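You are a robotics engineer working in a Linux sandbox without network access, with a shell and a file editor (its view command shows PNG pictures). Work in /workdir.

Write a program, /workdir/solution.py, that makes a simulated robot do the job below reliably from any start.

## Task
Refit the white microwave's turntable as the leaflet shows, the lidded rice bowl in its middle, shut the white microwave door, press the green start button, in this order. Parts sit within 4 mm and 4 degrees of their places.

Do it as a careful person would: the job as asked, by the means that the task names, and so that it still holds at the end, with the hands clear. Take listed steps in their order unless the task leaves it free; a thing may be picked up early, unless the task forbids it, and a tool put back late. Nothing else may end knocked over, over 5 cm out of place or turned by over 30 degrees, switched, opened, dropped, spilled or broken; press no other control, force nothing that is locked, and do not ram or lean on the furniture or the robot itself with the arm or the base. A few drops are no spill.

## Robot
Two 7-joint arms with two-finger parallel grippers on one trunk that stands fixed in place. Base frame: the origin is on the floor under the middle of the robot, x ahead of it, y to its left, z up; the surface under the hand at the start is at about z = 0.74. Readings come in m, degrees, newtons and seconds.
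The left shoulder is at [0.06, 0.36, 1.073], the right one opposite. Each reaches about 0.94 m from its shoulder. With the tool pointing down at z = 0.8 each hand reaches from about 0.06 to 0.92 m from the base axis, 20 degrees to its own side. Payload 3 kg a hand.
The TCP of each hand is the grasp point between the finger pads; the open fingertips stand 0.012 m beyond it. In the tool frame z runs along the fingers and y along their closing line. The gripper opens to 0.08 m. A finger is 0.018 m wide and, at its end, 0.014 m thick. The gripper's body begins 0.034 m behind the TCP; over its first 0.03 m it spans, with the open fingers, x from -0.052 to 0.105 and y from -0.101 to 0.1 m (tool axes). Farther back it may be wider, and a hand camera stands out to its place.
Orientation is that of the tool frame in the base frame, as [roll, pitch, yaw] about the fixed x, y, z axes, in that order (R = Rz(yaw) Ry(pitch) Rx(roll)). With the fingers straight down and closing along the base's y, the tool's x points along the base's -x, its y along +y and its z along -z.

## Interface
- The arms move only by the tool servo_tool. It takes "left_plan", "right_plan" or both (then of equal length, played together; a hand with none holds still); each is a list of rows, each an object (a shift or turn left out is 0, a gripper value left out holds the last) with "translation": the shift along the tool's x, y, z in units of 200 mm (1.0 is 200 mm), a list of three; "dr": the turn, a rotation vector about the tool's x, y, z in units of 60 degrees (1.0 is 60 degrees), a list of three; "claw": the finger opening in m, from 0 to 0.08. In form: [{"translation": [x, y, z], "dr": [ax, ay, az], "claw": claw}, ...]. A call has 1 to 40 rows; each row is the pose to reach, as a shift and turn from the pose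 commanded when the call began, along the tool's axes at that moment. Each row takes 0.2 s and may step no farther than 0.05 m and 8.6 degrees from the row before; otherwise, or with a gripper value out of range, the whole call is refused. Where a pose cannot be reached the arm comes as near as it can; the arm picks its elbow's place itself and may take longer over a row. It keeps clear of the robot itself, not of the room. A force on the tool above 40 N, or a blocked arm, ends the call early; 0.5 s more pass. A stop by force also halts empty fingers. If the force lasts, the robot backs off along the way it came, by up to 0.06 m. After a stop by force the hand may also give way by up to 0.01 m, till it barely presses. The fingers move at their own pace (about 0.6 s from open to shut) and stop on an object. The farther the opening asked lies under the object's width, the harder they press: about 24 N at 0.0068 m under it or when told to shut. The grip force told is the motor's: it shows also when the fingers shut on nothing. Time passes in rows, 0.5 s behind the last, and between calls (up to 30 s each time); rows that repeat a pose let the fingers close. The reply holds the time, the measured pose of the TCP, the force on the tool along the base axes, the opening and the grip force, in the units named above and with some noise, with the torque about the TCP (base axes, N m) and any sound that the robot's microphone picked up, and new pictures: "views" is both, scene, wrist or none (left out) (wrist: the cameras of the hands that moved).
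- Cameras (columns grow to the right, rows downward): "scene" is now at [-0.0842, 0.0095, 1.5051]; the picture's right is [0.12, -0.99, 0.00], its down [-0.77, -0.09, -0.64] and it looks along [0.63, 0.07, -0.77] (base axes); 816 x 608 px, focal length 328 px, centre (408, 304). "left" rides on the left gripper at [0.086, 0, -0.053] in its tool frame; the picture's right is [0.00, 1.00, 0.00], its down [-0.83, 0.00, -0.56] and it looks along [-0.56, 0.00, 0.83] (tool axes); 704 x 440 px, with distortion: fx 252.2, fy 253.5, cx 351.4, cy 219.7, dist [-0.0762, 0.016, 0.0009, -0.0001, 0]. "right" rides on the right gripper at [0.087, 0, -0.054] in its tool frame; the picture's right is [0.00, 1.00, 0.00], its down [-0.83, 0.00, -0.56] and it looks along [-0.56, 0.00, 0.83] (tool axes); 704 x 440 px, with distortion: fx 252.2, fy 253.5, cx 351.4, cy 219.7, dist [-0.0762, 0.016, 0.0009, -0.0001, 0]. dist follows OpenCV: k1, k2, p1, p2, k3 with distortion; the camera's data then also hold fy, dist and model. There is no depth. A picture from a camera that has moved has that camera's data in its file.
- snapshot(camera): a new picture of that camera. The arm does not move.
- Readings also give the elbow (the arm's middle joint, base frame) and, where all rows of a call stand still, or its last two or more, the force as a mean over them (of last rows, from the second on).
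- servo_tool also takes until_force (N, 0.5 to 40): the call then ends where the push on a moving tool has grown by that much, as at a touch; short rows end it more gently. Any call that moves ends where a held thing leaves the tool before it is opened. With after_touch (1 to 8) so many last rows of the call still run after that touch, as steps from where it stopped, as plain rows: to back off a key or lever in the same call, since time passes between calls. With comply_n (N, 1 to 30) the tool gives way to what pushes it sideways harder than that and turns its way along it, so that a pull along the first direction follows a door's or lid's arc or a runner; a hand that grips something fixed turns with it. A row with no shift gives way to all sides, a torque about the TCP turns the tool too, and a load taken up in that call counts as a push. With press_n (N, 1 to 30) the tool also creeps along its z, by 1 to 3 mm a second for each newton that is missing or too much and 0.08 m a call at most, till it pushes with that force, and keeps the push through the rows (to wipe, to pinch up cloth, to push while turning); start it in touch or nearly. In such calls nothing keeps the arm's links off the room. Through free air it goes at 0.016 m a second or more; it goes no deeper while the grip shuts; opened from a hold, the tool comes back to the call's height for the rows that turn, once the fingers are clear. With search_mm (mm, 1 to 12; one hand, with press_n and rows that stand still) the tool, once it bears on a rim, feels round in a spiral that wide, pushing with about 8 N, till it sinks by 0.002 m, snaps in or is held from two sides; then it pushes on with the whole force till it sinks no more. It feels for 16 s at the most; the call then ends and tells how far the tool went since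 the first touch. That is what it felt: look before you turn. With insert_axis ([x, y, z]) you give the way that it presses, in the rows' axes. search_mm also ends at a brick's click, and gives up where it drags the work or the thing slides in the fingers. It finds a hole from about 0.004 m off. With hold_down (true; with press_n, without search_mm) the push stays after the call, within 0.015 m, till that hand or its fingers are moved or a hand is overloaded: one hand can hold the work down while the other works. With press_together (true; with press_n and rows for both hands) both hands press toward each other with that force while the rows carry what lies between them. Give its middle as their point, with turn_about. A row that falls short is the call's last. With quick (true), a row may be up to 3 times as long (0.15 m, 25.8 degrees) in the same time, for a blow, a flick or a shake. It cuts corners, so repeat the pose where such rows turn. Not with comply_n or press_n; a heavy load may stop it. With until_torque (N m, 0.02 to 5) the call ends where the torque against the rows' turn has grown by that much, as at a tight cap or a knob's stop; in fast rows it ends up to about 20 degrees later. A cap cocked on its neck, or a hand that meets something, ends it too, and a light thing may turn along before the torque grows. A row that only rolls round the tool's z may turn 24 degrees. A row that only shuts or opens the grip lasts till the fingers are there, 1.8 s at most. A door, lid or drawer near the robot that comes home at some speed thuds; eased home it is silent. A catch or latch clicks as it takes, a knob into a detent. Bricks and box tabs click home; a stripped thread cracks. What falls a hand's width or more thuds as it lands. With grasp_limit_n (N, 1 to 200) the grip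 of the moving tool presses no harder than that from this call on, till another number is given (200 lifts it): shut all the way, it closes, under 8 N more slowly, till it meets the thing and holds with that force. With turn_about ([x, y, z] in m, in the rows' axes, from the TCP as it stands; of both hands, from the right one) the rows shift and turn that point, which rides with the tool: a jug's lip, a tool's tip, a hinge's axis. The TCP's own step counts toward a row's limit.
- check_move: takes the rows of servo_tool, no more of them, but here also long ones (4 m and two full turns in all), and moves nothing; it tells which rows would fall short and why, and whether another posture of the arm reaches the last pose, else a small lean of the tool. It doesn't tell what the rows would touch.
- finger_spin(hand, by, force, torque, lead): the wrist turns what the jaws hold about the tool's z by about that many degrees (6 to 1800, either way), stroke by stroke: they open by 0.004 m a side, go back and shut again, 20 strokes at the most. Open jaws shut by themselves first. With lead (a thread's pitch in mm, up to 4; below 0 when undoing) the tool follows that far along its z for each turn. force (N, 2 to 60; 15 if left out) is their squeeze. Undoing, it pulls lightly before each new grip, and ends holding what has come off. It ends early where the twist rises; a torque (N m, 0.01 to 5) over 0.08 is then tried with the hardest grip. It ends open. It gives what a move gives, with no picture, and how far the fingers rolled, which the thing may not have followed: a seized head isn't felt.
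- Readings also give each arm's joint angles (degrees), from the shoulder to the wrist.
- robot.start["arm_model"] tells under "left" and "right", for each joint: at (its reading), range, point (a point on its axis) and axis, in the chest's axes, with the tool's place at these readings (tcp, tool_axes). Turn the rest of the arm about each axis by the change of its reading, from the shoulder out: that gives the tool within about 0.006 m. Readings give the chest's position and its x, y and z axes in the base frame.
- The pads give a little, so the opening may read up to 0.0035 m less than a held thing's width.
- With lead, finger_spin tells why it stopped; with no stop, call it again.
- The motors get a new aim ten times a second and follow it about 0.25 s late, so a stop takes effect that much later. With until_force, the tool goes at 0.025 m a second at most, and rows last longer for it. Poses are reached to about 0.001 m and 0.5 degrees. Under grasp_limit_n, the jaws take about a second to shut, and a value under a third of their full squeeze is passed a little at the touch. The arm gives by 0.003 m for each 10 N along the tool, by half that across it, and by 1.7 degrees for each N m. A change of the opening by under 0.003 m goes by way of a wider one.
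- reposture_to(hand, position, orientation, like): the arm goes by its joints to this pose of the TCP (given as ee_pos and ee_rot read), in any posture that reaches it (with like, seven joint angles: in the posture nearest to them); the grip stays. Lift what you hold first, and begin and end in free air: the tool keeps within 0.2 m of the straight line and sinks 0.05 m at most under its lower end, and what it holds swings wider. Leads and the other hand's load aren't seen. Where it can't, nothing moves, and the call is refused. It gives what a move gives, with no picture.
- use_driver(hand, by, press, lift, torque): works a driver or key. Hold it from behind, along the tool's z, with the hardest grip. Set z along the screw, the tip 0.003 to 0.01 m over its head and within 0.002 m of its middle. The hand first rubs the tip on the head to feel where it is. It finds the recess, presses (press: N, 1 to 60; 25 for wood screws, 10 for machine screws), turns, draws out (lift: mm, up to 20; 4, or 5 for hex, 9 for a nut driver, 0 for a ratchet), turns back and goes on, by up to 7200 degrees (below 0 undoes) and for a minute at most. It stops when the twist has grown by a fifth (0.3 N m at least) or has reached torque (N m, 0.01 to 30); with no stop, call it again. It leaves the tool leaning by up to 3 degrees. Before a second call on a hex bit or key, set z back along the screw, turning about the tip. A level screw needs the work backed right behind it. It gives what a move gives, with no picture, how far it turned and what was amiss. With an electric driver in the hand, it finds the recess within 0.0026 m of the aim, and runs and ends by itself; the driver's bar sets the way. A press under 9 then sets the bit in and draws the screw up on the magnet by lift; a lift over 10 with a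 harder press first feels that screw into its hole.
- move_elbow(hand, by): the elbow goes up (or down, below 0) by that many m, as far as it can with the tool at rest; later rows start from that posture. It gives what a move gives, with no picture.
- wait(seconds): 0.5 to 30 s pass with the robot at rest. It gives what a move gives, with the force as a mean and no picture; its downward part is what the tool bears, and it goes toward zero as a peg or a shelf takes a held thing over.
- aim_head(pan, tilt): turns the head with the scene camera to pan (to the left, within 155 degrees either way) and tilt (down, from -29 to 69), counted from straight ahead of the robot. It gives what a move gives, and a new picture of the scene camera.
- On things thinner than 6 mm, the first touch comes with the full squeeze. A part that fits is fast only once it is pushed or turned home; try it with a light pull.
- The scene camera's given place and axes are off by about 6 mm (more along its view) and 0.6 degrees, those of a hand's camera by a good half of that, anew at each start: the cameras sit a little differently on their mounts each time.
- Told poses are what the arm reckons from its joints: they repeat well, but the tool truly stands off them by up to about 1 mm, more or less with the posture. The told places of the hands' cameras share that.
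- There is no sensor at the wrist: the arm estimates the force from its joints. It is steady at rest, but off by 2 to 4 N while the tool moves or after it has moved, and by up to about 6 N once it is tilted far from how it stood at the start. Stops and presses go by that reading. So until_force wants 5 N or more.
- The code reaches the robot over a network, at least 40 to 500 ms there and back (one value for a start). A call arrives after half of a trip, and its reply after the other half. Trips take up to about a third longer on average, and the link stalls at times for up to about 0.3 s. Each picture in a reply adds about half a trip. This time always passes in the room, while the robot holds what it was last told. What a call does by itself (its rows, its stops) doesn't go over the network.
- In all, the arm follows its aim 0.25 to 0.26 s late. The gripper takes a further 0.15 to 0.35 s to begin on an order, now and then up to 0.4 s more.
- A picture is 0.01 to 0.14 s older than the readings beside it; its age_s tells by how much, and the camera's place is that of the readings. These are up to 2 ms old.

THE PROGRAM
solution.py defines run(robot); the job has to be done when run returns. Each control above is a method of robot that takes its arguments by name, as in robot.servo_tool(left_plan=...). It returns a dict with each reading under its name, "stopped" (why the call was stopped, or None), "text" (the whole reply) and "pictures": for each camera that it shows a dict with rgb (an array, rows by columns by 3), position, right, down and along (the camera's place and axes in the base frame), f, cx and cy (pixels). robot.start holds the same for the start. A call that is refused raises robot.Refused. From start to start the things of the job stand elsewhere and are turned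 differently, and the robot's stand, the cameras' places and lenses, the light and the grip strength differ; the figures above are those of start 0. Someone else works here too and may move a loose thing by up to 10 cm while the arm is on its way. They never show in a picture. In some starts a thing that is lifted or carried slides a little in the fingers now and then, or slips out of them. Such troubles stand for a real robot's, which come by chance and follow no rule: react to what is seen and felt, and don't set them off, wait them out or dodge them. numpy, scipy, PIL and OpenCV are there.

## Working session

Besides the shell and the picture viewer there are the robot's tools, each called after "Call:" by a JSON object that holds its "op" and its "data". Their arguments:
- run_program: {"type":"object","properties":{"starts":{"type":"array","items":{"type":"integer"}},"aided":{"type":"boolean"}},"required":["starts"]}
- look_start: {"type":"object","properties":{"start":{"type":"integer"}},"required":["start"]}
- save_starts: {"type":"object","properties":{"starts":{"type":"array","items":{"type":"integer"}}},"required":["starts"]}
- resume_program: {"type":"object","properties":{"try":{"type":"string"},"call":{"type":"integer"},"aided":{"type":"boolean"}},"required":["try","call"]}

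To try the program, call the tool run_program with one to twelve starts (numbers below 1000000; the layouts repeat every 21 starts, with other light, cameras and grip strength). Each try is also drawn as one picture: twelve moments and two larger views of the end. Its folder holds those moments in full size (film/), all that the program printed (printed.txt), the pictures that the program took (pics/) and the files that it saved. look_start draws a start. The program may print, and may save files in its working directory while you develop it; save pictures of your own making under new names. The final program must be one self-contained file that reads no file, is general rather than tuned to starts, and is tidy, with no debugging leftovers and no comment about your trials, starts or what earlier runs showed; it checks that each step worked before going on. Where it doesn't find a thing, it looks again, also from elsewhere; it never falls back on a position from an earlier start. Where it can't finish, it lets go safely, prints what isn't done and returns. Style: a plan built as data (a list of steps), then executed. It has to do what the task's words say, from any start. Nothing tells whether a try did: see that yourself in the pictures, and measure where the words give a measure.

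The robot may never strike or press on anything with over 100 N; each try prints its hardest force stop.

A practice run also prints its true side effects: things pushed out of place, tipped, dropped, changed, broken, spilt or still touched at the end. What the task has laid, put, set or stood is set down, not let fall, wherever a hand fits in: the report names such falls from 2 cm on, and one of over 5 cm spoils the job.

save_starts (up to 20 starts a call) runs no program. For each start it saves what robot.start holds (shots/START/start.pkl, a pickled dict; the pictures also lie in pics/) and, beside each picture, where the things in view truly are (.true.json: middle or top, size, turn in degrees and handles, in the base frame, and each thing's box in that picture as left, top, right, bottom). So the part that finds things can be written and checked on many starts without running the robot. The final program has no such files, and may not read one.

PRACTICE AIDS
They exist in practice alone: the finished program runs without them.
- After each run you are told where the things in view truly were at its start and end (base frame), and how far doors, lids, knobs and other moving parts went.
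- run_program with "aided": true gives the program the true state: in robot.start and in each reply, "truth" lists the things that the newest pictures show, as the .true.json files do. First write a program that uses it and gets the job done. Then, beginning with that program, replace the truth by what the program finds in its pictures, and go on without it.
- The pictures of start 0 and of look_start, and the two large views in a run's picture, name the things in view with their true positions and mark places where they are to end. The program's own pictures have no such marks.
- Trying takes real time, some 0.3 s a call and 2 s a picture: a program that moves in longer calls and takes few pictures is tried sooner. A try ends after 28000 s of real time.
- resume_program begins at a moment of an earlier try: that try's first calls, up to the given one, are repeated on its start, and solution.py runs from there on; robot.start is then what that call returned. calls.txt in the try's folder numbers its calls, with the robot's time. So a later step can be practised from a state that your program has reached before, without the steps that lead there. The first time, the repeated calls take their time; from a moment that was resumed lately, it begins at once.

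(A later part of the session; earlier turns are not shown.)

```bash
cd /workdir/dev; sed -n 331,560p g_parts.py; cat z_dev.py x_main.py mk.sh
```

```text
        yaw = -grip.pose.heading
        yield (wrap(yaw - self.cell.places[COUPLER].yaw, 120) / 10) ** 2, level((0, 0, PLATE.seat), yaw)

    def slips(self, pose):
        about = self.arm.pose
        return [pose.turned(about.R[:, 0], pitch, about.p).turned(about.R[:, 2], roll, about.p)
                for pitch, roll in product(sorted(range(-14, 15, 2), key=abs), (0, -3, 3, -6, 6))]

    @property
    def opening(self):
        return .02 if self.within else .08

    def take(self, place, drag):
        arm, grip, place = self.arm, self.grip, Pose(place.p, self.place.R)
        _, near, under = self.approach(grip, place)
        arm.grip(self.opening)
        self.close_in(near, 10)
        self.close_in(under, 6)
        arm.grip(0, 16 if self.within else 200)
        self.pick_up(arm.pose.inverse() * (place + (.005, 0, 0)) if self.within else grip.pose.inverse())
        if self.within:
            return self.pivot(self.LAY[:-4:-1], 6)
        arm.move(*self.stations(grip, place, self.RAISE), stride=.005, degrees=2)
        arm.move(self.lift(grip, place, drag)[-1], stride=.01)

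    def carry(self, goal):
        """The plate lands short, where it cannot squeeze the ring out, and stays tilted."""
        if self.within:
            return
        arm = self.arm
        arm.move(*self.descent(self.held, goal)[:-1], stride=.02, degrees=4)
        arm.grip(0, 16)
        self.pivot(self.LAY[:1], 13)
        self.temper()
        self.shift(goal + self.SHORT)
        self.check_ring(self.pivot(self.LAY[:-2], 7))
        self.shorten_grip()

    def temper(self):
        """Seen edge-on, the plate's place is less sure than its droop, which grows with the depth of the grip."""
        arm, seen = self.arm, self.arm.pose * self.arm.hold
        stray = (seen.p - arm.pose.p - heading(arm.pose.heading) * (.106 - .0006 * seen.tilt)) * (1, 1, 0)
        arm.hold = arm.pose.inverse() * (seen + (np.clip(stray, -.0015, .0015) - stray))

    def check_ring(self, view):
        ring, score = refine(view, RING, [self.cell.places[RING]], .024, (.003, .003, 0, 0, 0, 2))
        log('   ring', ring.p, round(float(score), 2), err(self.cell, RING, ring))
        if score < .2 or np.linalg.norm(ring.p[:2] - (.004, 0)) > .014:
            self.cell.unsettled = True
            raise Trouble("the roller ring has left its track")

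    def shorten_grip(self):
        """Fingers that reach too far under the plate would drag it out; it rests on the coupler while they draw back."""
        arm, plate = self.arm, self.arm.pose * self.arm.hold
        excess = self.LAY[-3][0] - np.linalg.norm((plate.p - arm.pose.p)[:2])
        log('   excess', round(excess, 4))
        if excess > .004:
            arm.move(arm.pose + UP * -.006, stride=.002, claw=.02)
            arm.move(arm.pose + heading(arm.pose.heading) * -excess, stride=.003)
            arm.move(arm.pose + UP * .006, stride=.002, claw=0)
            arm.hold = arm.pose.inverse() * plate
            self.check_load(arm.look())

    def shift(self, goal):
        """Slides the plate, which rests on its far side, to a place."""
        arm = self.arm
        arm.move(arm.pose + (goal.p - (arm.pose * arm.hold).p) * (1, 1, 0), stride=.002)

    def pivot(self, stations, tilt):
        """Takes the plate's near side from one station through others, to about this tilt; gives a picture."""
        arm, before = self.arm, self.arm.pose * self.arm.hold
        seat = level(UP * PLATE.seat, arm.pose.heading - self.grip.pose.heading)
        first, *rest = self.stations(self.grip, seat, stations)
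        if rest:
            arm.move(*(pose + (arm.pose.p - first.p) * (1, 1, 0) for pose in rest), stride=.003, degrees=2)
        plate = arm.pose * tool(self.grip.pose.p, self.grip.pose.heading, arm.pose.dip - tilt, 90).inverse()
        arm.hold = arm.pose.inverse() * (plate + (before.p - plate.p) * (1, 1, 0) if rest else plate)
        self.check_load(view := arm.look())
        return view

    def seat(self, goal):
        """The landing has pushed the ring to the back; the plate goes as far, and draws it forward as it is let down."""
        arm = self.arm
        self.shift(goal + (.001, 0, 0))
        self.check_load(arm.look())
        self.pivot(self.LAY[-3:], 2)
        for aside in ((0, 0, 0), (3, 0, 0), (0, 3, 0), (0, -3, 0), (-3, 0, 0)):
            plate = arm.pose * arm.hold
            self.shift(goal + np.array(aside) / 1000)
            if plate.p[2] - .095 * plate.R[0, 2] < PLATE.seat + .003:
                break
            self.check_load(arm.look())

    def release(self):
        """The upper finger lifts off, and the lower one is drawn out from under the rim."""
        arm = self.arm
        widths = np.array([.004, .008, .008])
        arm.servo([arm.pose + UP * .4 * width for width in widths], arm.opening + widths)
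        self.put_down()
        arm.move(arm.pose + (-.035, 0, 0), arm.pose + (-.06, 0, .013), stride=.003)


def bowl_grips():
    """On the wall, from the side, leaning out as the wall does."""
    for yaw, side in product(range(-90, 91, 15), (-1, 1)):
        point = .0565 * heading(yaw + 90 * side) + UP * .049
        yield Grip(tool(point, yaw, 32).turned(heading(yaw), -18 * side, point), .005)


class BowlTransfer(Transfer):
    part, grips, carry_height, hover, may_swing = BOWL, list(bowl_grips()), .819, .006, False

    def approach(self, grip, place):
        """Over the rim with a low wrist, then down."""
        grasp = place * grip.pose
        above = grasp.turned(grasp.R[:, 1], 14, grasp.p) + UP * .02
        return [above + -.04 * heading(grasp.heading), above, grasp]

    def descent(self, grip, goal):
        """It sinks as soon as it is past the plate's rim."""
        front, over = super().descent(grip, goal)
        if self.within or not inside(goal):
            return [front, over]
        return [front, front + (over.p[0] - front.p[0] - .06, 0, 0), over]

    def bring(self, goal):
        """The hand also makes up for the bowl's tilt."""
        return goal * self.arm.hold.inverse()

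    def out_of_the_way(self):
        """The trip to where the bowl least hampers the fetching of the parts that go in before it."""
        earlier = [kind(self.cell, BOWL) for kind in (CouplerTransfer, RingTransfer, PlateTransfer)]
        hands = np.concatenate([transfer.footprint() for transfer in earlier])
        return self.staged_trip([(3 * penalty((cdist([spot.p[:2]], hands[:, :2]) - hands[:, 3]).min() - .04, .08), spot)
                                 for spot in self.free_spots()])


KNOB = UP * .028


def knob_grip(yaw, dip):
    """On the lid's knob, with the camera hanging down."""
    return Grip(tool(KNOB, yaw, dip, 180) * Pose((-.005, 0, -.008)), .021)


class LidTransfer(Transfer):
    """The hand has to be steep at the counter and low in the cavity, so the knob pivots in the fingers on the way."""

    STEEP, LOW = 47, 22
    part, carry_height, hover, tolerance, leeway = LID, .864, .011, .007, .004
    grips = [knob_grip(*angles) for angles in product(range(-90, 91, 15), (STEEP, LOW))]

    def __init__(self, cell):
        super().__init__(cell)
        self.place = level(self.place.apply(KNOB) - KNOB)

    @staticmethod
    def on_bowl(place):
        return place.p[2] > LID.seat - .02

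    def approach(self, grip, place):
        """In the cavity the camera has to hop over the plate's rim."""
        grasp = place * (self.lowered(grip) if self.on_bowl(place) else grip).pose
        steps = ((.04, .014), (.008, .009)) if inside(place) else ((.03, .06), (.012, .025))
        return [grasp + (UP * up - heading(grasp.heading) * back) for back, up in steps] + [grasp]

    def fetching(self, grip, place, drags):
        return super().fetching(grip, place, drags) if self.on_bowl(place) == (grip.pose.dip < 30) else (np.inf, None)

    def lift(self, grip, place, drag):
        up, aside, high = super().lift(grip, place, drag)
        return [up, high] if self.within else [up, aside, aside + UP * .015, up + (-.27 - place.p[0], 0, .83 - place.p[2])]

    def lowered(self, grip):
        return grip if grip.pose.dip < 35 else knob_grip(grip.pose.heading, self.LOW)

    def seatings(self, grip):
        return super().seatings(self.lowered(grip))

    def levelling(self, grip, goal):
        """The way to the roof's lip, and the hand's swing while the lip holds the lid's far edge down."""
        if self.within:
            return [], []
        lid = level(heading((goal * grip.pose).heading) * -.046 + (FRONT, 0, CEILING - .0128), goal.yaw)
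        under = lid * grip.pose
        lead = [under + (-.08, -.04, -.06), under + UP * -.01]
        return lead, [under.turned(under.R[:, 1], degrees, lid.apply(KNOB))
                      for degrees in np.linspace(0, self.LOW - grip.pose.dip, 4)]

    def passage(self, grip, goal):
        lead, swing = self.levelling(grip, goal)
        return lead + swing

    def descent(self, grip, goal):
        over = goal * self.lowered(grip).pose + UP * self.hover
        return [over, over] if self.within else [over + (-.172, 0, .1), over + (-.133, 0, .002), over]

    def seat_shift(self, view):
        bowl = self.cell.places[BOWL]
        seen, score = refine(view, BOWL_FROM_THE_SIDE, [bowl], .005, (.003, .003, .001, 0, 0, 0))
        log('   ref', seen.p - bowl.p, round(float(score), 2), err(self.cell, BOWL, seen))
        if score < .25 or np.linalg.norm(seen.p[:2]) > .007:
            self.cell.unsettled = True
            raise Trouble("the rice bowl has left the middle")
        return (seen.p - bowl.p) * (1, 1, 0) * (score > .42)

    def bring(self, goal):
        """Under the roof the wrist has no room to rise, so the hand flattens to lift a lid that has sunk."""
        pose = super().bring(goal)
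        lifted = pose.p[2] - (LID.seat + self.hover + self.grip.pose.p[2])
        return pose.turned(pose.R[:, 1], self.LOW - 400 * np.clip(lifted, 0, .012) - pose.dip, goal.p)

    def carry(self, goal):
        arm = self.arm
        lead, swing = self.levelling(self.held, goal)
        if swing:
            arm.move(*lead, stride=.02, degrees=4)
            self.check_load(arm.look())
            _, swing = self.levelling(self.held, goal)
            arm.grip(0, 5)
            arm.move(*swing, stride=.003, degrees=1.5)
            arm.grip(0)
            arm.hold, self.leeway = swing[-1].inverse() * swing[0] * arm.hold, .013
            arm.move(arm.pose + UP * -.03)
            self.check_load(arm.look())
        super().carry(goal)


import pickle, time, traceback, base64, sys
np.set_printoptions(precision=4, suppress=True, linewidth=200)
META = []; TRUTH = {}; NCALL = [0]; VERBOSE = [True]
_call, _look = Cell.call, Arm.look
LOG = open('log.txt', 'w', buffering=1); _print = print
def log(*a): _print(*a, file=LOG)
def print(*a): log(*a); _print(*a)
def call(self, control, **kw):
    NCALL[0] += 1
    try:
        rep = _call(self, control, **kw)
    except Trouble as t:
        log('  #%d REFUSED' % NCALL[0], t); raise
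    for t in rep.get('truth') or []: TRUTH[t['name']] = dict(t, call=NCALL[0])
    h = kw.get('hand') or ('left' if 'left_plan' in kw else 'right' if 'right_plan' in kw else None)
    if h:
        a = getattr(self, h); P = a.pose; z = P.R[:, 2]
        extra = {k: v for k, v in rep.items() if not k.startswith(('left', 'right', 'chest', 'head', 'stopped in', 'stops so')) and k not in ('t', 'text', 'pictures', 'truth', 'taken') and v}
        log('  #%d %s %s t%.0f' % (NCALL[0], h[0], control[:4], rep['t']), P.p, 'h%.0f d%.0f' % (np.degrees(np.arctan2(z[1], z[0])), P.dip),
              'F', a.read('wrist_force').round(1), 'o%.4f g%.0f' % (a.opening, a.read('grip_force')), 'q', a.posture.round().astype(int).tolist(),
              ('off %.0f' % np.abs(a.posture - kw['like']).max()) if 'like' in kw else '', extra or '')
    return rep
def look(self):
    v = _look(self); c = self.cell
    META.append(dict(call=NCALL[0], hand=self.name, camera=(v.camera.p, v.camera.R), base=(c.base.p, c.base.R), tool=(self.pose.p, self.pose.R), opening=self.opening,
                     by=[sys._getframe(k).f_code.co_name for k in (1, 2)], load=self.load and self.load.name, hold=self.load and (self.hold.p, self.hold.R),
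                     truth={k: t for k, t in TRUTH.items() if t['call'] == NCALL[0]}))
    pickle.dump(META, open('meta.pkl', 'wb'))
    return v
Cell.call, Arm.look = call, look
NAMES = {COUPLER: ('drive coupler', .006), RING: ('roller ring', .007), PLATE: ('small glass turntable', .004), BOWL: ('bowl of lemon rice', .0275), LID: ('splatter lid', .018)}
def true_pose(cell, part):
    n, h = NAMES[part]; t = TRUTH[n]; yaw = t['yaw'] + 90
    off = {COUPLER: .004, RING: .0052}.get(part, 0)
    return cell.base * level(np.array(t['centre']) - UP * h - off * heading(yaw), yaw)
def save_state(cell, tag, step=0):
    pr = lambda P: P and (P.p, P.R)
    st = dict(step=step, call=NCALL[0], readings={k: v for k, v in cell.readings.items() if k not in ('pictures', 'text', 'truth')}, base=pr(cell.base), truth=TRUTH,
              places={p.name: pr(P) for p, P in cell.places.items()}, arms=[(pr(a.mount_error), a.load and a.load.name, pr(a.hold)) for a in cell.arms])
    pickle.dump(st, open('state_%s.pkl' % tag, 'wb')); log('STATE', tag, 'call', NCALL[0], 't', cell.readings['t'], frame_err(cell) if tag == '0' else '')
def make_cell(robot):
    for t in robot.start.get('truth') or []: TRUTH[t['name']] = dict(t, call=0)
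    if not STATE: return Cell(robot)
    st = pickle.loads(base64.b64decode(STATE)); TRUTH.update(st['truth']); NCALL[0] = st['call']
    class R: start = st['readings']
    cell = Cell(R); cell.readings.update(robot.start); cell.robot = robot; cell.stand_at(Pose(*st['base'])); by = {p.name: p for p in PARTS}
    cell.places = {by[n]: Pose(*P) for n, P in st['places'].items()}
    for a, (m, l, h) in zip(cell.arms, st['arms']): a.mount_error, a.load, a.hold = Pose(*m), by.get(l), h and Pose(*h)
    return cell
def err(cell, part, P):
    t = TRUTH.get(NAMES[part][0])
    if not t: return ''
    T = true_pose(cell, part)
    h = UP * NAMES[part][1]
    return 'ERR %s %.0f true %s yaw %.0f tilt %s%s' % (((P.apply(h) - T.apply(h)) * 1e3).round(1), wrap(P.yaw - T.yaw, 120), T.p.round(3), T.yaw, t['tilt'], '' if t['call'] == NCALL[0] else ' (old)')
def frame_err(cell):
    return TRUTH and ((cell.base.apply(np.array(TRUTH['white microwave door']['pivot']) * (1, 1, 0) + (.161, -.168, 0)) * 1e3).round(1), round(cell.base.yaw, 2))
def begin(robot):
    cell = make_cell(robot)
    if not STATE:
        withdraw_hands(cell)
        for a in cell.arms: calibrate_camera(a)
        find_microwave(cell)
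        log('frame', frame_err(cell))
        save_state(cell, 'begin')
    return cell
def show(cell,a,tag,parts=None):
    v=a.look()
    for p in parts or (PLATE,):
        t=TRUTH[NAMES[p][0]]; c=cell.base.apply(t['centre']); d=turn(UP,-a.pose.heading)@(c-a.pose.p)
        if t['call']==NCALL[0]: log(tag,p.name[-5:],c.round(4),'yaw',t['yaw']+90,'tilt',t['tilt'],t['foot_top_z'],'rel',(d*1e3).round(1),'o %.4f'%a.opening,'F',a.read('wrist_force').round(1),'T',a.read('wrist_torque').round(2))
    return v
def pin(cell): cell.stand_at(Pose(-(np.array(TRUTH['white microwave door']['pivot'])*(1,1,0)+(.161,-.168,0))))
def run(robot):
    cell=make_cell(robot); t0=time.time(); first=pickle.loads(base64.b64decode(STATE)).get('step',FIRST) if STATE else 0
    for n,step in list(enumerate(PLAN))[first:LAST]:
        log('==',step.title)
        if not carry_out(cell,step): print('NOT DONE',step.title); return
        save_state(cell,str(n),n+1)
    print('DONE real %.0f s cpu %.0f'%(time.time()-t0,time.process_time()))
FIRST=0; LAST=99
_choose=Planner.choose
def choose(self):
    t0=time.process_time(); T=_choose(self)
    if T.arm is None: log('trip NONE',self.place.p.round(3),round(self.place.yaw),'tilt %.0f'%self.place.tilt); return T
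    G=self.place*T.grip.pose
    log('trip',T.arm.name,'h%.0f d%.0f'%(G.heading,G.dip),'w',T.grip.width,'drag',T.drag[:2],'to',T.goal.p.round(3),round(T.goal.yaw),'cost %.1f'%T.cost,'%.0fs'%(time.process_time()-t0)); return T
Planner.choose=choose
#!/bin/bash
# mk.sh experiment.py [state.pkl]
cd /workdir/dev; cat [a-h]_*.py z_dev.py $1 > ../solution.py
if [ -n "$2" ]; then echo "STATE='$(base64 -w0 ../runs/$2)'" >> ../solution.py; else echo "STATE=None" >> ../solution.py; fi
cd /tmp; python3 -c "exec(open(\"/workdir/solution.py\").read())"
```

```bash
cd /workdir/dev; cat fake.py; cat rep.py; head -5 ../runs/054_start73/calls.txt; ls ../runs/054_start73 | head -30
```

```text
"""kinematic dry runs with random disturbances: fake.py first last"""
exec(open('/workdir/dev/lib.py').read())
import time,traceback
log=lambda *a:0; err=lambda *a:0; TRUTH={}
W={}; EV={}; OUT=[]
class Refused(Exception): pass
def setq(a,q):
    P=a.cell.base.inverse()*a.chain.pose(q); r=a.cell.readings
    r[a.name+'_joint angles']=q; r[a.name+'_ee_pos']=P.p; r[a.name+'_ee_rot']=Rotation.from_matrix(P.R).as_euler('xyz',degrees=True)
def servo(a,poses,claws=None,**o):
    Q=a.posture[None]; ob=a.cell.obstacles(PARTS); g=9
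    if 'until_force' in o and sys._getframe(2).f_code.co_name=='shut_door':
        poses=[Pose((PANEL-.012,*a.pose.p[1:]),a.pose.R)]; stop='met'
    else: stop=None
    for P in poses:
        for _ in range(4): Q=np.clip(a.chain.approach(Q,P,1)[0],a.chain.low,a.chain.high)
        g=min(g,ob.gap(a.chain.links(Q))[0])
    if g<-.003: OUT.append('links %.0fmm in %s'%(g*1e3,sys._getframe(2).f_code.co_name))
    setq(a,Q[0]); a.cell.sounds.append('click snap')
    if claws is not None and not (a.load and np.max(claws)==0): a.cell.readings[a.name+'_opening']=float(np.ravel(claws)[-1])
    return stop
def call(c,control,**k):
    a=getattr(c,k['hand']); setq(a,np.array(k['like']))
    if a.load: HI[a.load.name[-4:]]=max(HI.get(a.load.name[-4:],0),round(float(a.pose.p[2]),2))
    return {'stopped':None}
HI={}
Arm.servo=servo; Cell.call=call; Arm.look=lambda a:None
def note(cell,view,part,regions,clarity=1): cell.places[part]=W[part]; return True
def refine(view,part,g,*a,**k): return g[0],.8
def spot(view,part,m,r): return W[part],.8
def spot_shaft(v): return np.zeros(3)
def calibrate_camera(a): OUT.clear()
def search(v,o,P,*a,**k): return (Pose(shaft(S)) if P.p[0]>.5 else P),.9
def free(p,P):
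    ob=Obstacles(np.concatenate([FURNITURE,OPEN_DOOR]),np.empty((0,4)),np.concatenate([placed(q.balls,W[q]) for q in PARTS if q is not p]))
    ok=all(np.linalg.norm((P.p-W[q].p)[:2])>p.radius+q.radius for q in PARTS if q is not p)
    return ok and ob.gap_along(p.balls+(0,0,.015,.005),[P])>0 and -.385+p.radius*.7<P.p[0]<-.15-p.radius and -.33<P.p[1]<(.16 if p is RING else .13)
def shove(p,lo,hi):
    for _ in range(50):
        P=W[p]+heading(rng.uniform(0,360))*rng.uniform(lo,hi)
        if free(p,P): W[p]=P; OUT.append('(%s to %s)'%(p.name[-4:],P.p[:2].round(3))); return
def contrast(*a): return np.array([float(UPT[0])])
UPT=[0]
_deliver=CouplerFlip.deliver
def deliver(t,g): _deliver(t,g); UPT[0]=0; OUT.append('(flipped %s)'%t.arm.name)
CouplerFlip.deliver=deliver
_roomiest=roomiest
def roomiest(c,ways):
    a,w=_roomiest(c,ways)
    if sys._getframe(1).f_code.co_name=='dislodge':
        d=w[2].p-w[1].p; W[RING]=W[RING]+d*(1-.02/np.linalg.norm(d)); OUT.append('(raked %s %s)'%(a.name,W[RING].p[:2].round(3)))
    return a,w
def confirm(t,view,place):
    if EV.pop(('move',t.part),0): shove(t.part,.03,.1)
    if np.linalg.norm(W[t.part].p-place.p)>.012: raise Trouble('.')
    return place
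_pick,_put=Transfer.pick_up,Transfer.put_down
def pick(t,h): t.cell.readings[t.arm.name+'_opening']=t.grip.width; _pick(t,h)
def put(t):
    _put(t); P=t.cell.places[t.part]
    if inside(P):
        P=level(t.cell.seat_of(t.part),P.yaw+(rng.normal()*4 if t.part is not PLATE else 10))
        if EV.pop(('off',t.part),0): P=P+{RING:heading(rng.uniform(0,360))*.005,PLATE:np.array([-.005,0,.006]),BOWL:heading(rng.uniform(0,360))*.006,LID:np.array([-.003,0,.004]),COUPLER:heading(rng.uniform(0,360))*.01}[t.part]; OUT.append('(%s off)'%t.part.name[-4:])
        elif t.part is PLATE: P=P+(.004,0,0)
    else: P=level((*P.p[:2],t.part.rest),P.yaw)
    W[t.part]=level(P.p,wrap(P.yaw,120) if t.part.marks else 0)
    if t.part is LID and rng.random()<.5: W[PLATE]=W[PLATE]+(.005,0,0)
Transfer.confirm,Transfer.pick_up,Transfer.put_down=confirm,pick,put
_nudge=nudge_plate
def nudge_plate(c,s): _nudge(c,s); W[PLATE]=level(UP*PLATE.seat,W[PLATE].yaw)
_print=print
def print(*a):
    s=' '.join(a)
    if s[-1]!='.':
        OUT.append(s)
        c=sys._getframe(1).f_locals.get('cell'); e=sys.exc_info()[2]
        if e: OUT.append('@'+'>'.join(f.name for f in traceback.extract_tb(e)[2:]))
def once(n):
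    global S,rng
    S=n%21; rng=np.random.default_rng(n); OUT.clear(); EV.clear(); W.clear(); t0=time.time()
    W.update({p:level(P.p,wrap(P.yaw,120) if p.marks else 0) for p,P in offline(S).places.items()})
    EV['move',[COUPLER,COUPLER,RING,BOWL,LID][rng.integers(5)]]=1
    for p,pr in ((RING,.6),(PLATE,.2),(BOWL,.3),(LID,.3),(COUPLER,.1)): EV['off',p]=rng.random()<pr
    UPT[0]=n%3==0; HI.clear()
    if n%4==1: shove(RING,.06,.1)
    class R: start=load(S); Refused=Refused
    try: run(R)
    except Exception: OUT.append('CRASH '+traceback.format_exc()[-400:])
    _print(n,'L%d %.0fs'%(S,time.time()-t0),' | '.join(OUT),HI,flush=True)
if __name__=='__main__':
    for n in (range(int(sys.argv[1]),int(sys.argv[2])) if len(sys.argv)>2 else map(int,sys.argv[1].split(','))): once(n)
#!/usr/bin/env python3
"""stdin: blocks '@@ file' / old / '==>' / new"""
import sys,re
for block in re.split(r'^@@ ',sys.stdin.read(),flags=re.M)[1:]:
    f,rest=block.split('\n',1); old,new=re.split(r'^==>\n',rest,flags=re.M); old,new=old[:-1],new[:-1]
    f='/workdir/dev/'+f.strip(); s=open(f).read()
    if s.count(old)!=1: print('FAILED',s.count(old),f,old[:70]); continue
    open(f,'w').write(s.replace(old,new) if new else s.replace(old+'\n','') if old+'\n' in s else s.replace(old,''))
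1 5.5 s servo_tool
2 8.5 s servo_tool
3 8.7 s snapshot
4 9.7 s snapshot
5 11.7 s servo_tool
calls.txt
film
film.png
log.txt
meta.pkl
pics
printed.txt
solution.py
state_0.pkl
state_1.pkl
state_10.pkl
state_2.pkl
state_3.pkl
state_4.pkl
state_5.pkl
state_6.pkl
state_7.pkl
state_8.pkl
state_9.pkl
```

```bash
cd /workdir/runs; for r in 049_* 054_*; do echo "$r: $(sed -n '/== put the lid/,/== see that/p' $r/log.txt | grep -E '^inspect lid' | sed -e 's/inspect lid//' -e 's/true.*yaw//' | tr '\n' '|' | cut -c1-420)"; done
```

```text
049_start60:  [ 0.0007 -0.0004  0.849 ] 0 0.77 ERR [ 1.3  1.4 -0.2] 15  -15 tilt 0|
049_start61:  [-0.001   0.0001  0.849 ] 0 0.61 ERR [-0.5  1.1  0.1] -1  1 tilt 0|
049_start62:  [0.0003 0.0017 0.849 ] 0 0.78 ERR [ 1.4  1.7 -0. ] -2  2 tilt 0|
049_start63:  [-0.0007  0.0029  0.852 ] 0 0.75 ERR [ 2.4 -1.3 -1.1] 30  -30 tilt 4| [-0.0008  0.0029  0.8522] 0 0.75 ERR [ 2.4 -1.2 -1. ] 30  -30 tilt 4| [ 0.0013 -0.0021  0.849 ] 0 0.72 ERR [ 0.6 -1.2 -0.1] 30  -30 tilt 0|
049_start64:  [ 0.0024 -0.0006  0.849 ] 0 0.78 ERR [ 1.5 -0.  -0.1] 39  -39 tilt 0|
049_start65:  [-0.0001  0.0014  0.849 ] 0 0.7 ERR [1.4 0.3 0. ] 32  -32 tilt 0|
049_start66:  [ 0.0005 -0.0003  0.849 ] 0 0.65 ERR [ 3.2 -1.3 -0.1] 9  -9 tilt 0|
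049_start67:  [ 0.0017 -0.0002  0.849 ] 0 0.75 ERR [ 2.3 -0.4 -0.1] 48  -48 tilt 0|
049_start68:  [ 0.0016 -0.0008  0.849 ] 0 0.64 ERR [ 0.5 -0.9  0.1] 49  -49 tilt 0|
049_start69:  [0.0017 0.0015 0.849 ] 0 0.59 ERR [ 2.3 -1.8  0.1] 39  -39 tilt 0|
049_start70:  [ 0.0006 -0.0004  0.849 ] 0 0.77 ERR [ 0.6 -1.1 -0.1] 40  -40 tilt 0|
049_start71:  [0.0017 0.0009 0.849 ] 0 0.75 ERR [ 1.2 -0.8 -0.1] 46  -46 tilt 0|
054_start72:  [0.0007 0.001  0.849 ] 0 0.62 ERR [-1.   2.6  0.1] -34  34 tilt 0|
054_start73:  [0.0011 0.0005 0.849 ] 0 0.71 ERR [-0.  1. -0.] 41  -41 tilt 0|
054_start74:  [-0.0034 -0.0035  0.8302] 0 0.53 ERR [ 3.9 -0.3 -1. ] 60  -60 tilt 35| [-0.0031 -0.0033  0.8289] 0 0.49 ERR [ 4.8 -0.1 -2. ] 60  -60 tilt 35| [-0.0031 -0.0035  0.8289] 0 0.49 ERR [ 4.8 -0.3 -2. ] 60  -60 tilt 35| [-0.0034 -0.0034  0.8293] 0 0.5 ERR [ 4.4 -0.4 -1.7] 60  -60 tilt 35| [-0.0034 -0.0033  0.83  ] 0 0.52 ERR [ 4.  -0.1 -1.2] 60  -60 tilt 35| [-0.0036 -0.0034  0.8291] 0 0.49 ERR [ 4.3 -0.3 -1.8] 60  -60 til
054_start75:  [-0.0007 -0.0014  0.849 ] 0 0.71 ERR [ 0.9 -0.9  0.1] -56  -64 tilt 0|
054_start76: 
054_start77:  [-0.0016 -0.0024  0.8467] 0 0.78 ERR [ 1.2  0.2 -2.2] 45  -45 tilt 2| [-0.0016 -0.0024  0.8468] 0 0.78 ERR [ 1.2  0.2 -2.1] 45  -45 tilt 2| [-0.002  -0.0028  0.8469] 0 0.78 ERR [ 0.8 -0.1 -2. ] 46  -46 tilt 2| [-0.0022 -0.003   0.8466] 0 0.78 ERR [ 0.6 -0.4 -2.3] 46  -46 tilt 2| [-0.0084 -0.0117  0.8522] 0 0.77 ERR [ 0.6 -0.4 -1.8] 47  -47 tilt 4| [-0.0084 -0.0116  0.8521] 0 0.77 ERR [ 0.6 -0.3 -1.8] 47  -47 tilt 4|
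054_start78:  [-0.0012  0.0024  0.849 ] 0 0.75 ERR [2.4 0.4 0. ] 44  -44 tilt 0|
054_start79:  [-0.0021  0.0012  0.849 ] 0 0.76 ERR [ 0.2 -0.6  0.9] -23  23 tilt 1|
054_start80:  [-0.0002  0.      0.849 ] 0 0.67 ERR [ 0.8 -0.7 -0. ] 33  -33 tilt 0|
054_start81:  [0.001  0.0012 0.849 ] 0 0.5 ERR [0.2 0.5 0. ] -17  17 tilt 0|
054_start82:  [ 0.0001 -0.0004  0.849 ] 0 0.69 ERR [ 0.8 -1.1 -0. ] -7  7 tilt 0|
054_start83:  [0.0018 0.0013 0.849 ] 0 0.73 ERR [ 1.   0.6 -0. ] -19  19 tilt 0|
```

```bash
cd /workdir/dev; python3 rep.py <<'EOF'
@@ g_parts.py
        if score < .25 or np.linalg.norm(seen.p[:2]) > .007:
==>
        if score < .25 or np.linalg.norm(seen.p[:2]) > .0095:
@@ g_parts.py
    def lowered(self, grip):
==>
    def confirm(self, view, place):
        """In the cavity the low camera sees it less well than the inspection did."""
        return place if self.within else super().confirm(view, place)

    def lowered(self, grip):
EOF
(timeout 570 python3 fake.py 0 10 > /tmp/f1.txt 2>&1 &) ; timeout 570 python3 fake.py 10 21 > /tmp/f2.txt 2>&1; cat /tmp/f1.txt /tmp/f2.txt | cut -c1-330
```

```text
0 L0 47s put the drive coupler on the shaft: the drive coupler lies the other way up | @bring_home>run>fetch>confirm | (flipped right) | (ring off) | (able off) | (bowl off) | (lid to [-0.249 -0.31 ]) {'pler': 0.92}
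1 L1 53s (ring to [-0.299 -0.008]) | (able off) {}
2 L2 51s (ring off) | (bowl off) | (lid to [-0.251 -0.325]) {'pler': 0.99}
3 L3 48s put the drive coupler on the shaft: the drive coupler lies the other way up | @bring_home>run>fetch>confirm | (flipped right) | (ring off) | (lid to [-0.262 -0.317]) | (lid off) {'pler': 0.95}
4 L4 53s links -4mm in find_microwave | (bowl to [-0.309 -0.168]) | (ring off) | (bowl off) {'lid': 0.96}
5 L5 35s links -8mm in find_microwave | (bowl to [-0.267 -0.058]) | (bowl off) | (lid off) {}
6 L6 80s links -13mm in find_microwave | put the drive coupler on the shaft: the drive coupler lies the other way up | @bring_home>run>fetch>confirm | (flipped right) | (ring to [-0.278  0.032]) | (ring off) {'pler': 1.05, 'lid': 0.96}
7 L7 51s (bowl off) | (lid to [-0.286 -0.245]) {'pler': 0.84}
8 L8 60s links -8mm in find_microwave | (bowl to [-0.25  -0.093]) {'lid': 0.96}
9 L9 47s links -3mm in find_microwave | put the drive coupler on the shaft: the drive coupler lies the other way up | @bring_home>run>fetch>confirm | (flipped left) | (ring to [-0.297  0.042]) | (ring off) {'pler': 1.01}
10 L10 97s (bowl to [-0.326 -0.074]) | (ring off) | (bowl off) {'pler': 0.96, 'lid': 0.96}
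11 L11 70s links -20mm in find_microwave | (pler to [-0.212 -0.128]) | (ring off) | (bowl off) | (lid off) {'lid': 0.96}
12 L12 61s put the drive coupler on the shaft: the drive coupler lies the other way up | @bring_home>run>fetch>confirm | (flipped left) | (able off) | (bowl to [-0.316 -0.149]) | (bowl off) {'pler': 0.96, 'lid': 0.96}
13 L13 70s (bowl off) | (lid to [-0.226 -0.321]) | (lid off) {'lid': 0.96}
14 L14 46s links -18mm in find_microwave | (pler to [-0.36  -0.061]) | (ring off) {'lid': 0.96}
15 L15 99s put the drive coupler on the shaft: the drive coupler lies the other way up | @bring_home>run>fetch>confirm | (flipped right) | (bowl off) | (lid to [-0.219 -0.323]) {'pler': 0.88}
16 L16 41s links -13mm in find_microwave | (pler off) | (ring to [-0.288  0.029]) | (ring off) | (able off) {}
17 L17 37s links -5mm in find_microwave | (ring off) | (bowl to [-0.309 -0.197]) | (lid off) {'lid': 0.96}
```

```bash
cd /workdir/dev; ./mk.sh x_main.py && mkdir -p old/v056 && cp [a-h]_*.py old/v056/ && echo ok
```

```text
ok
```

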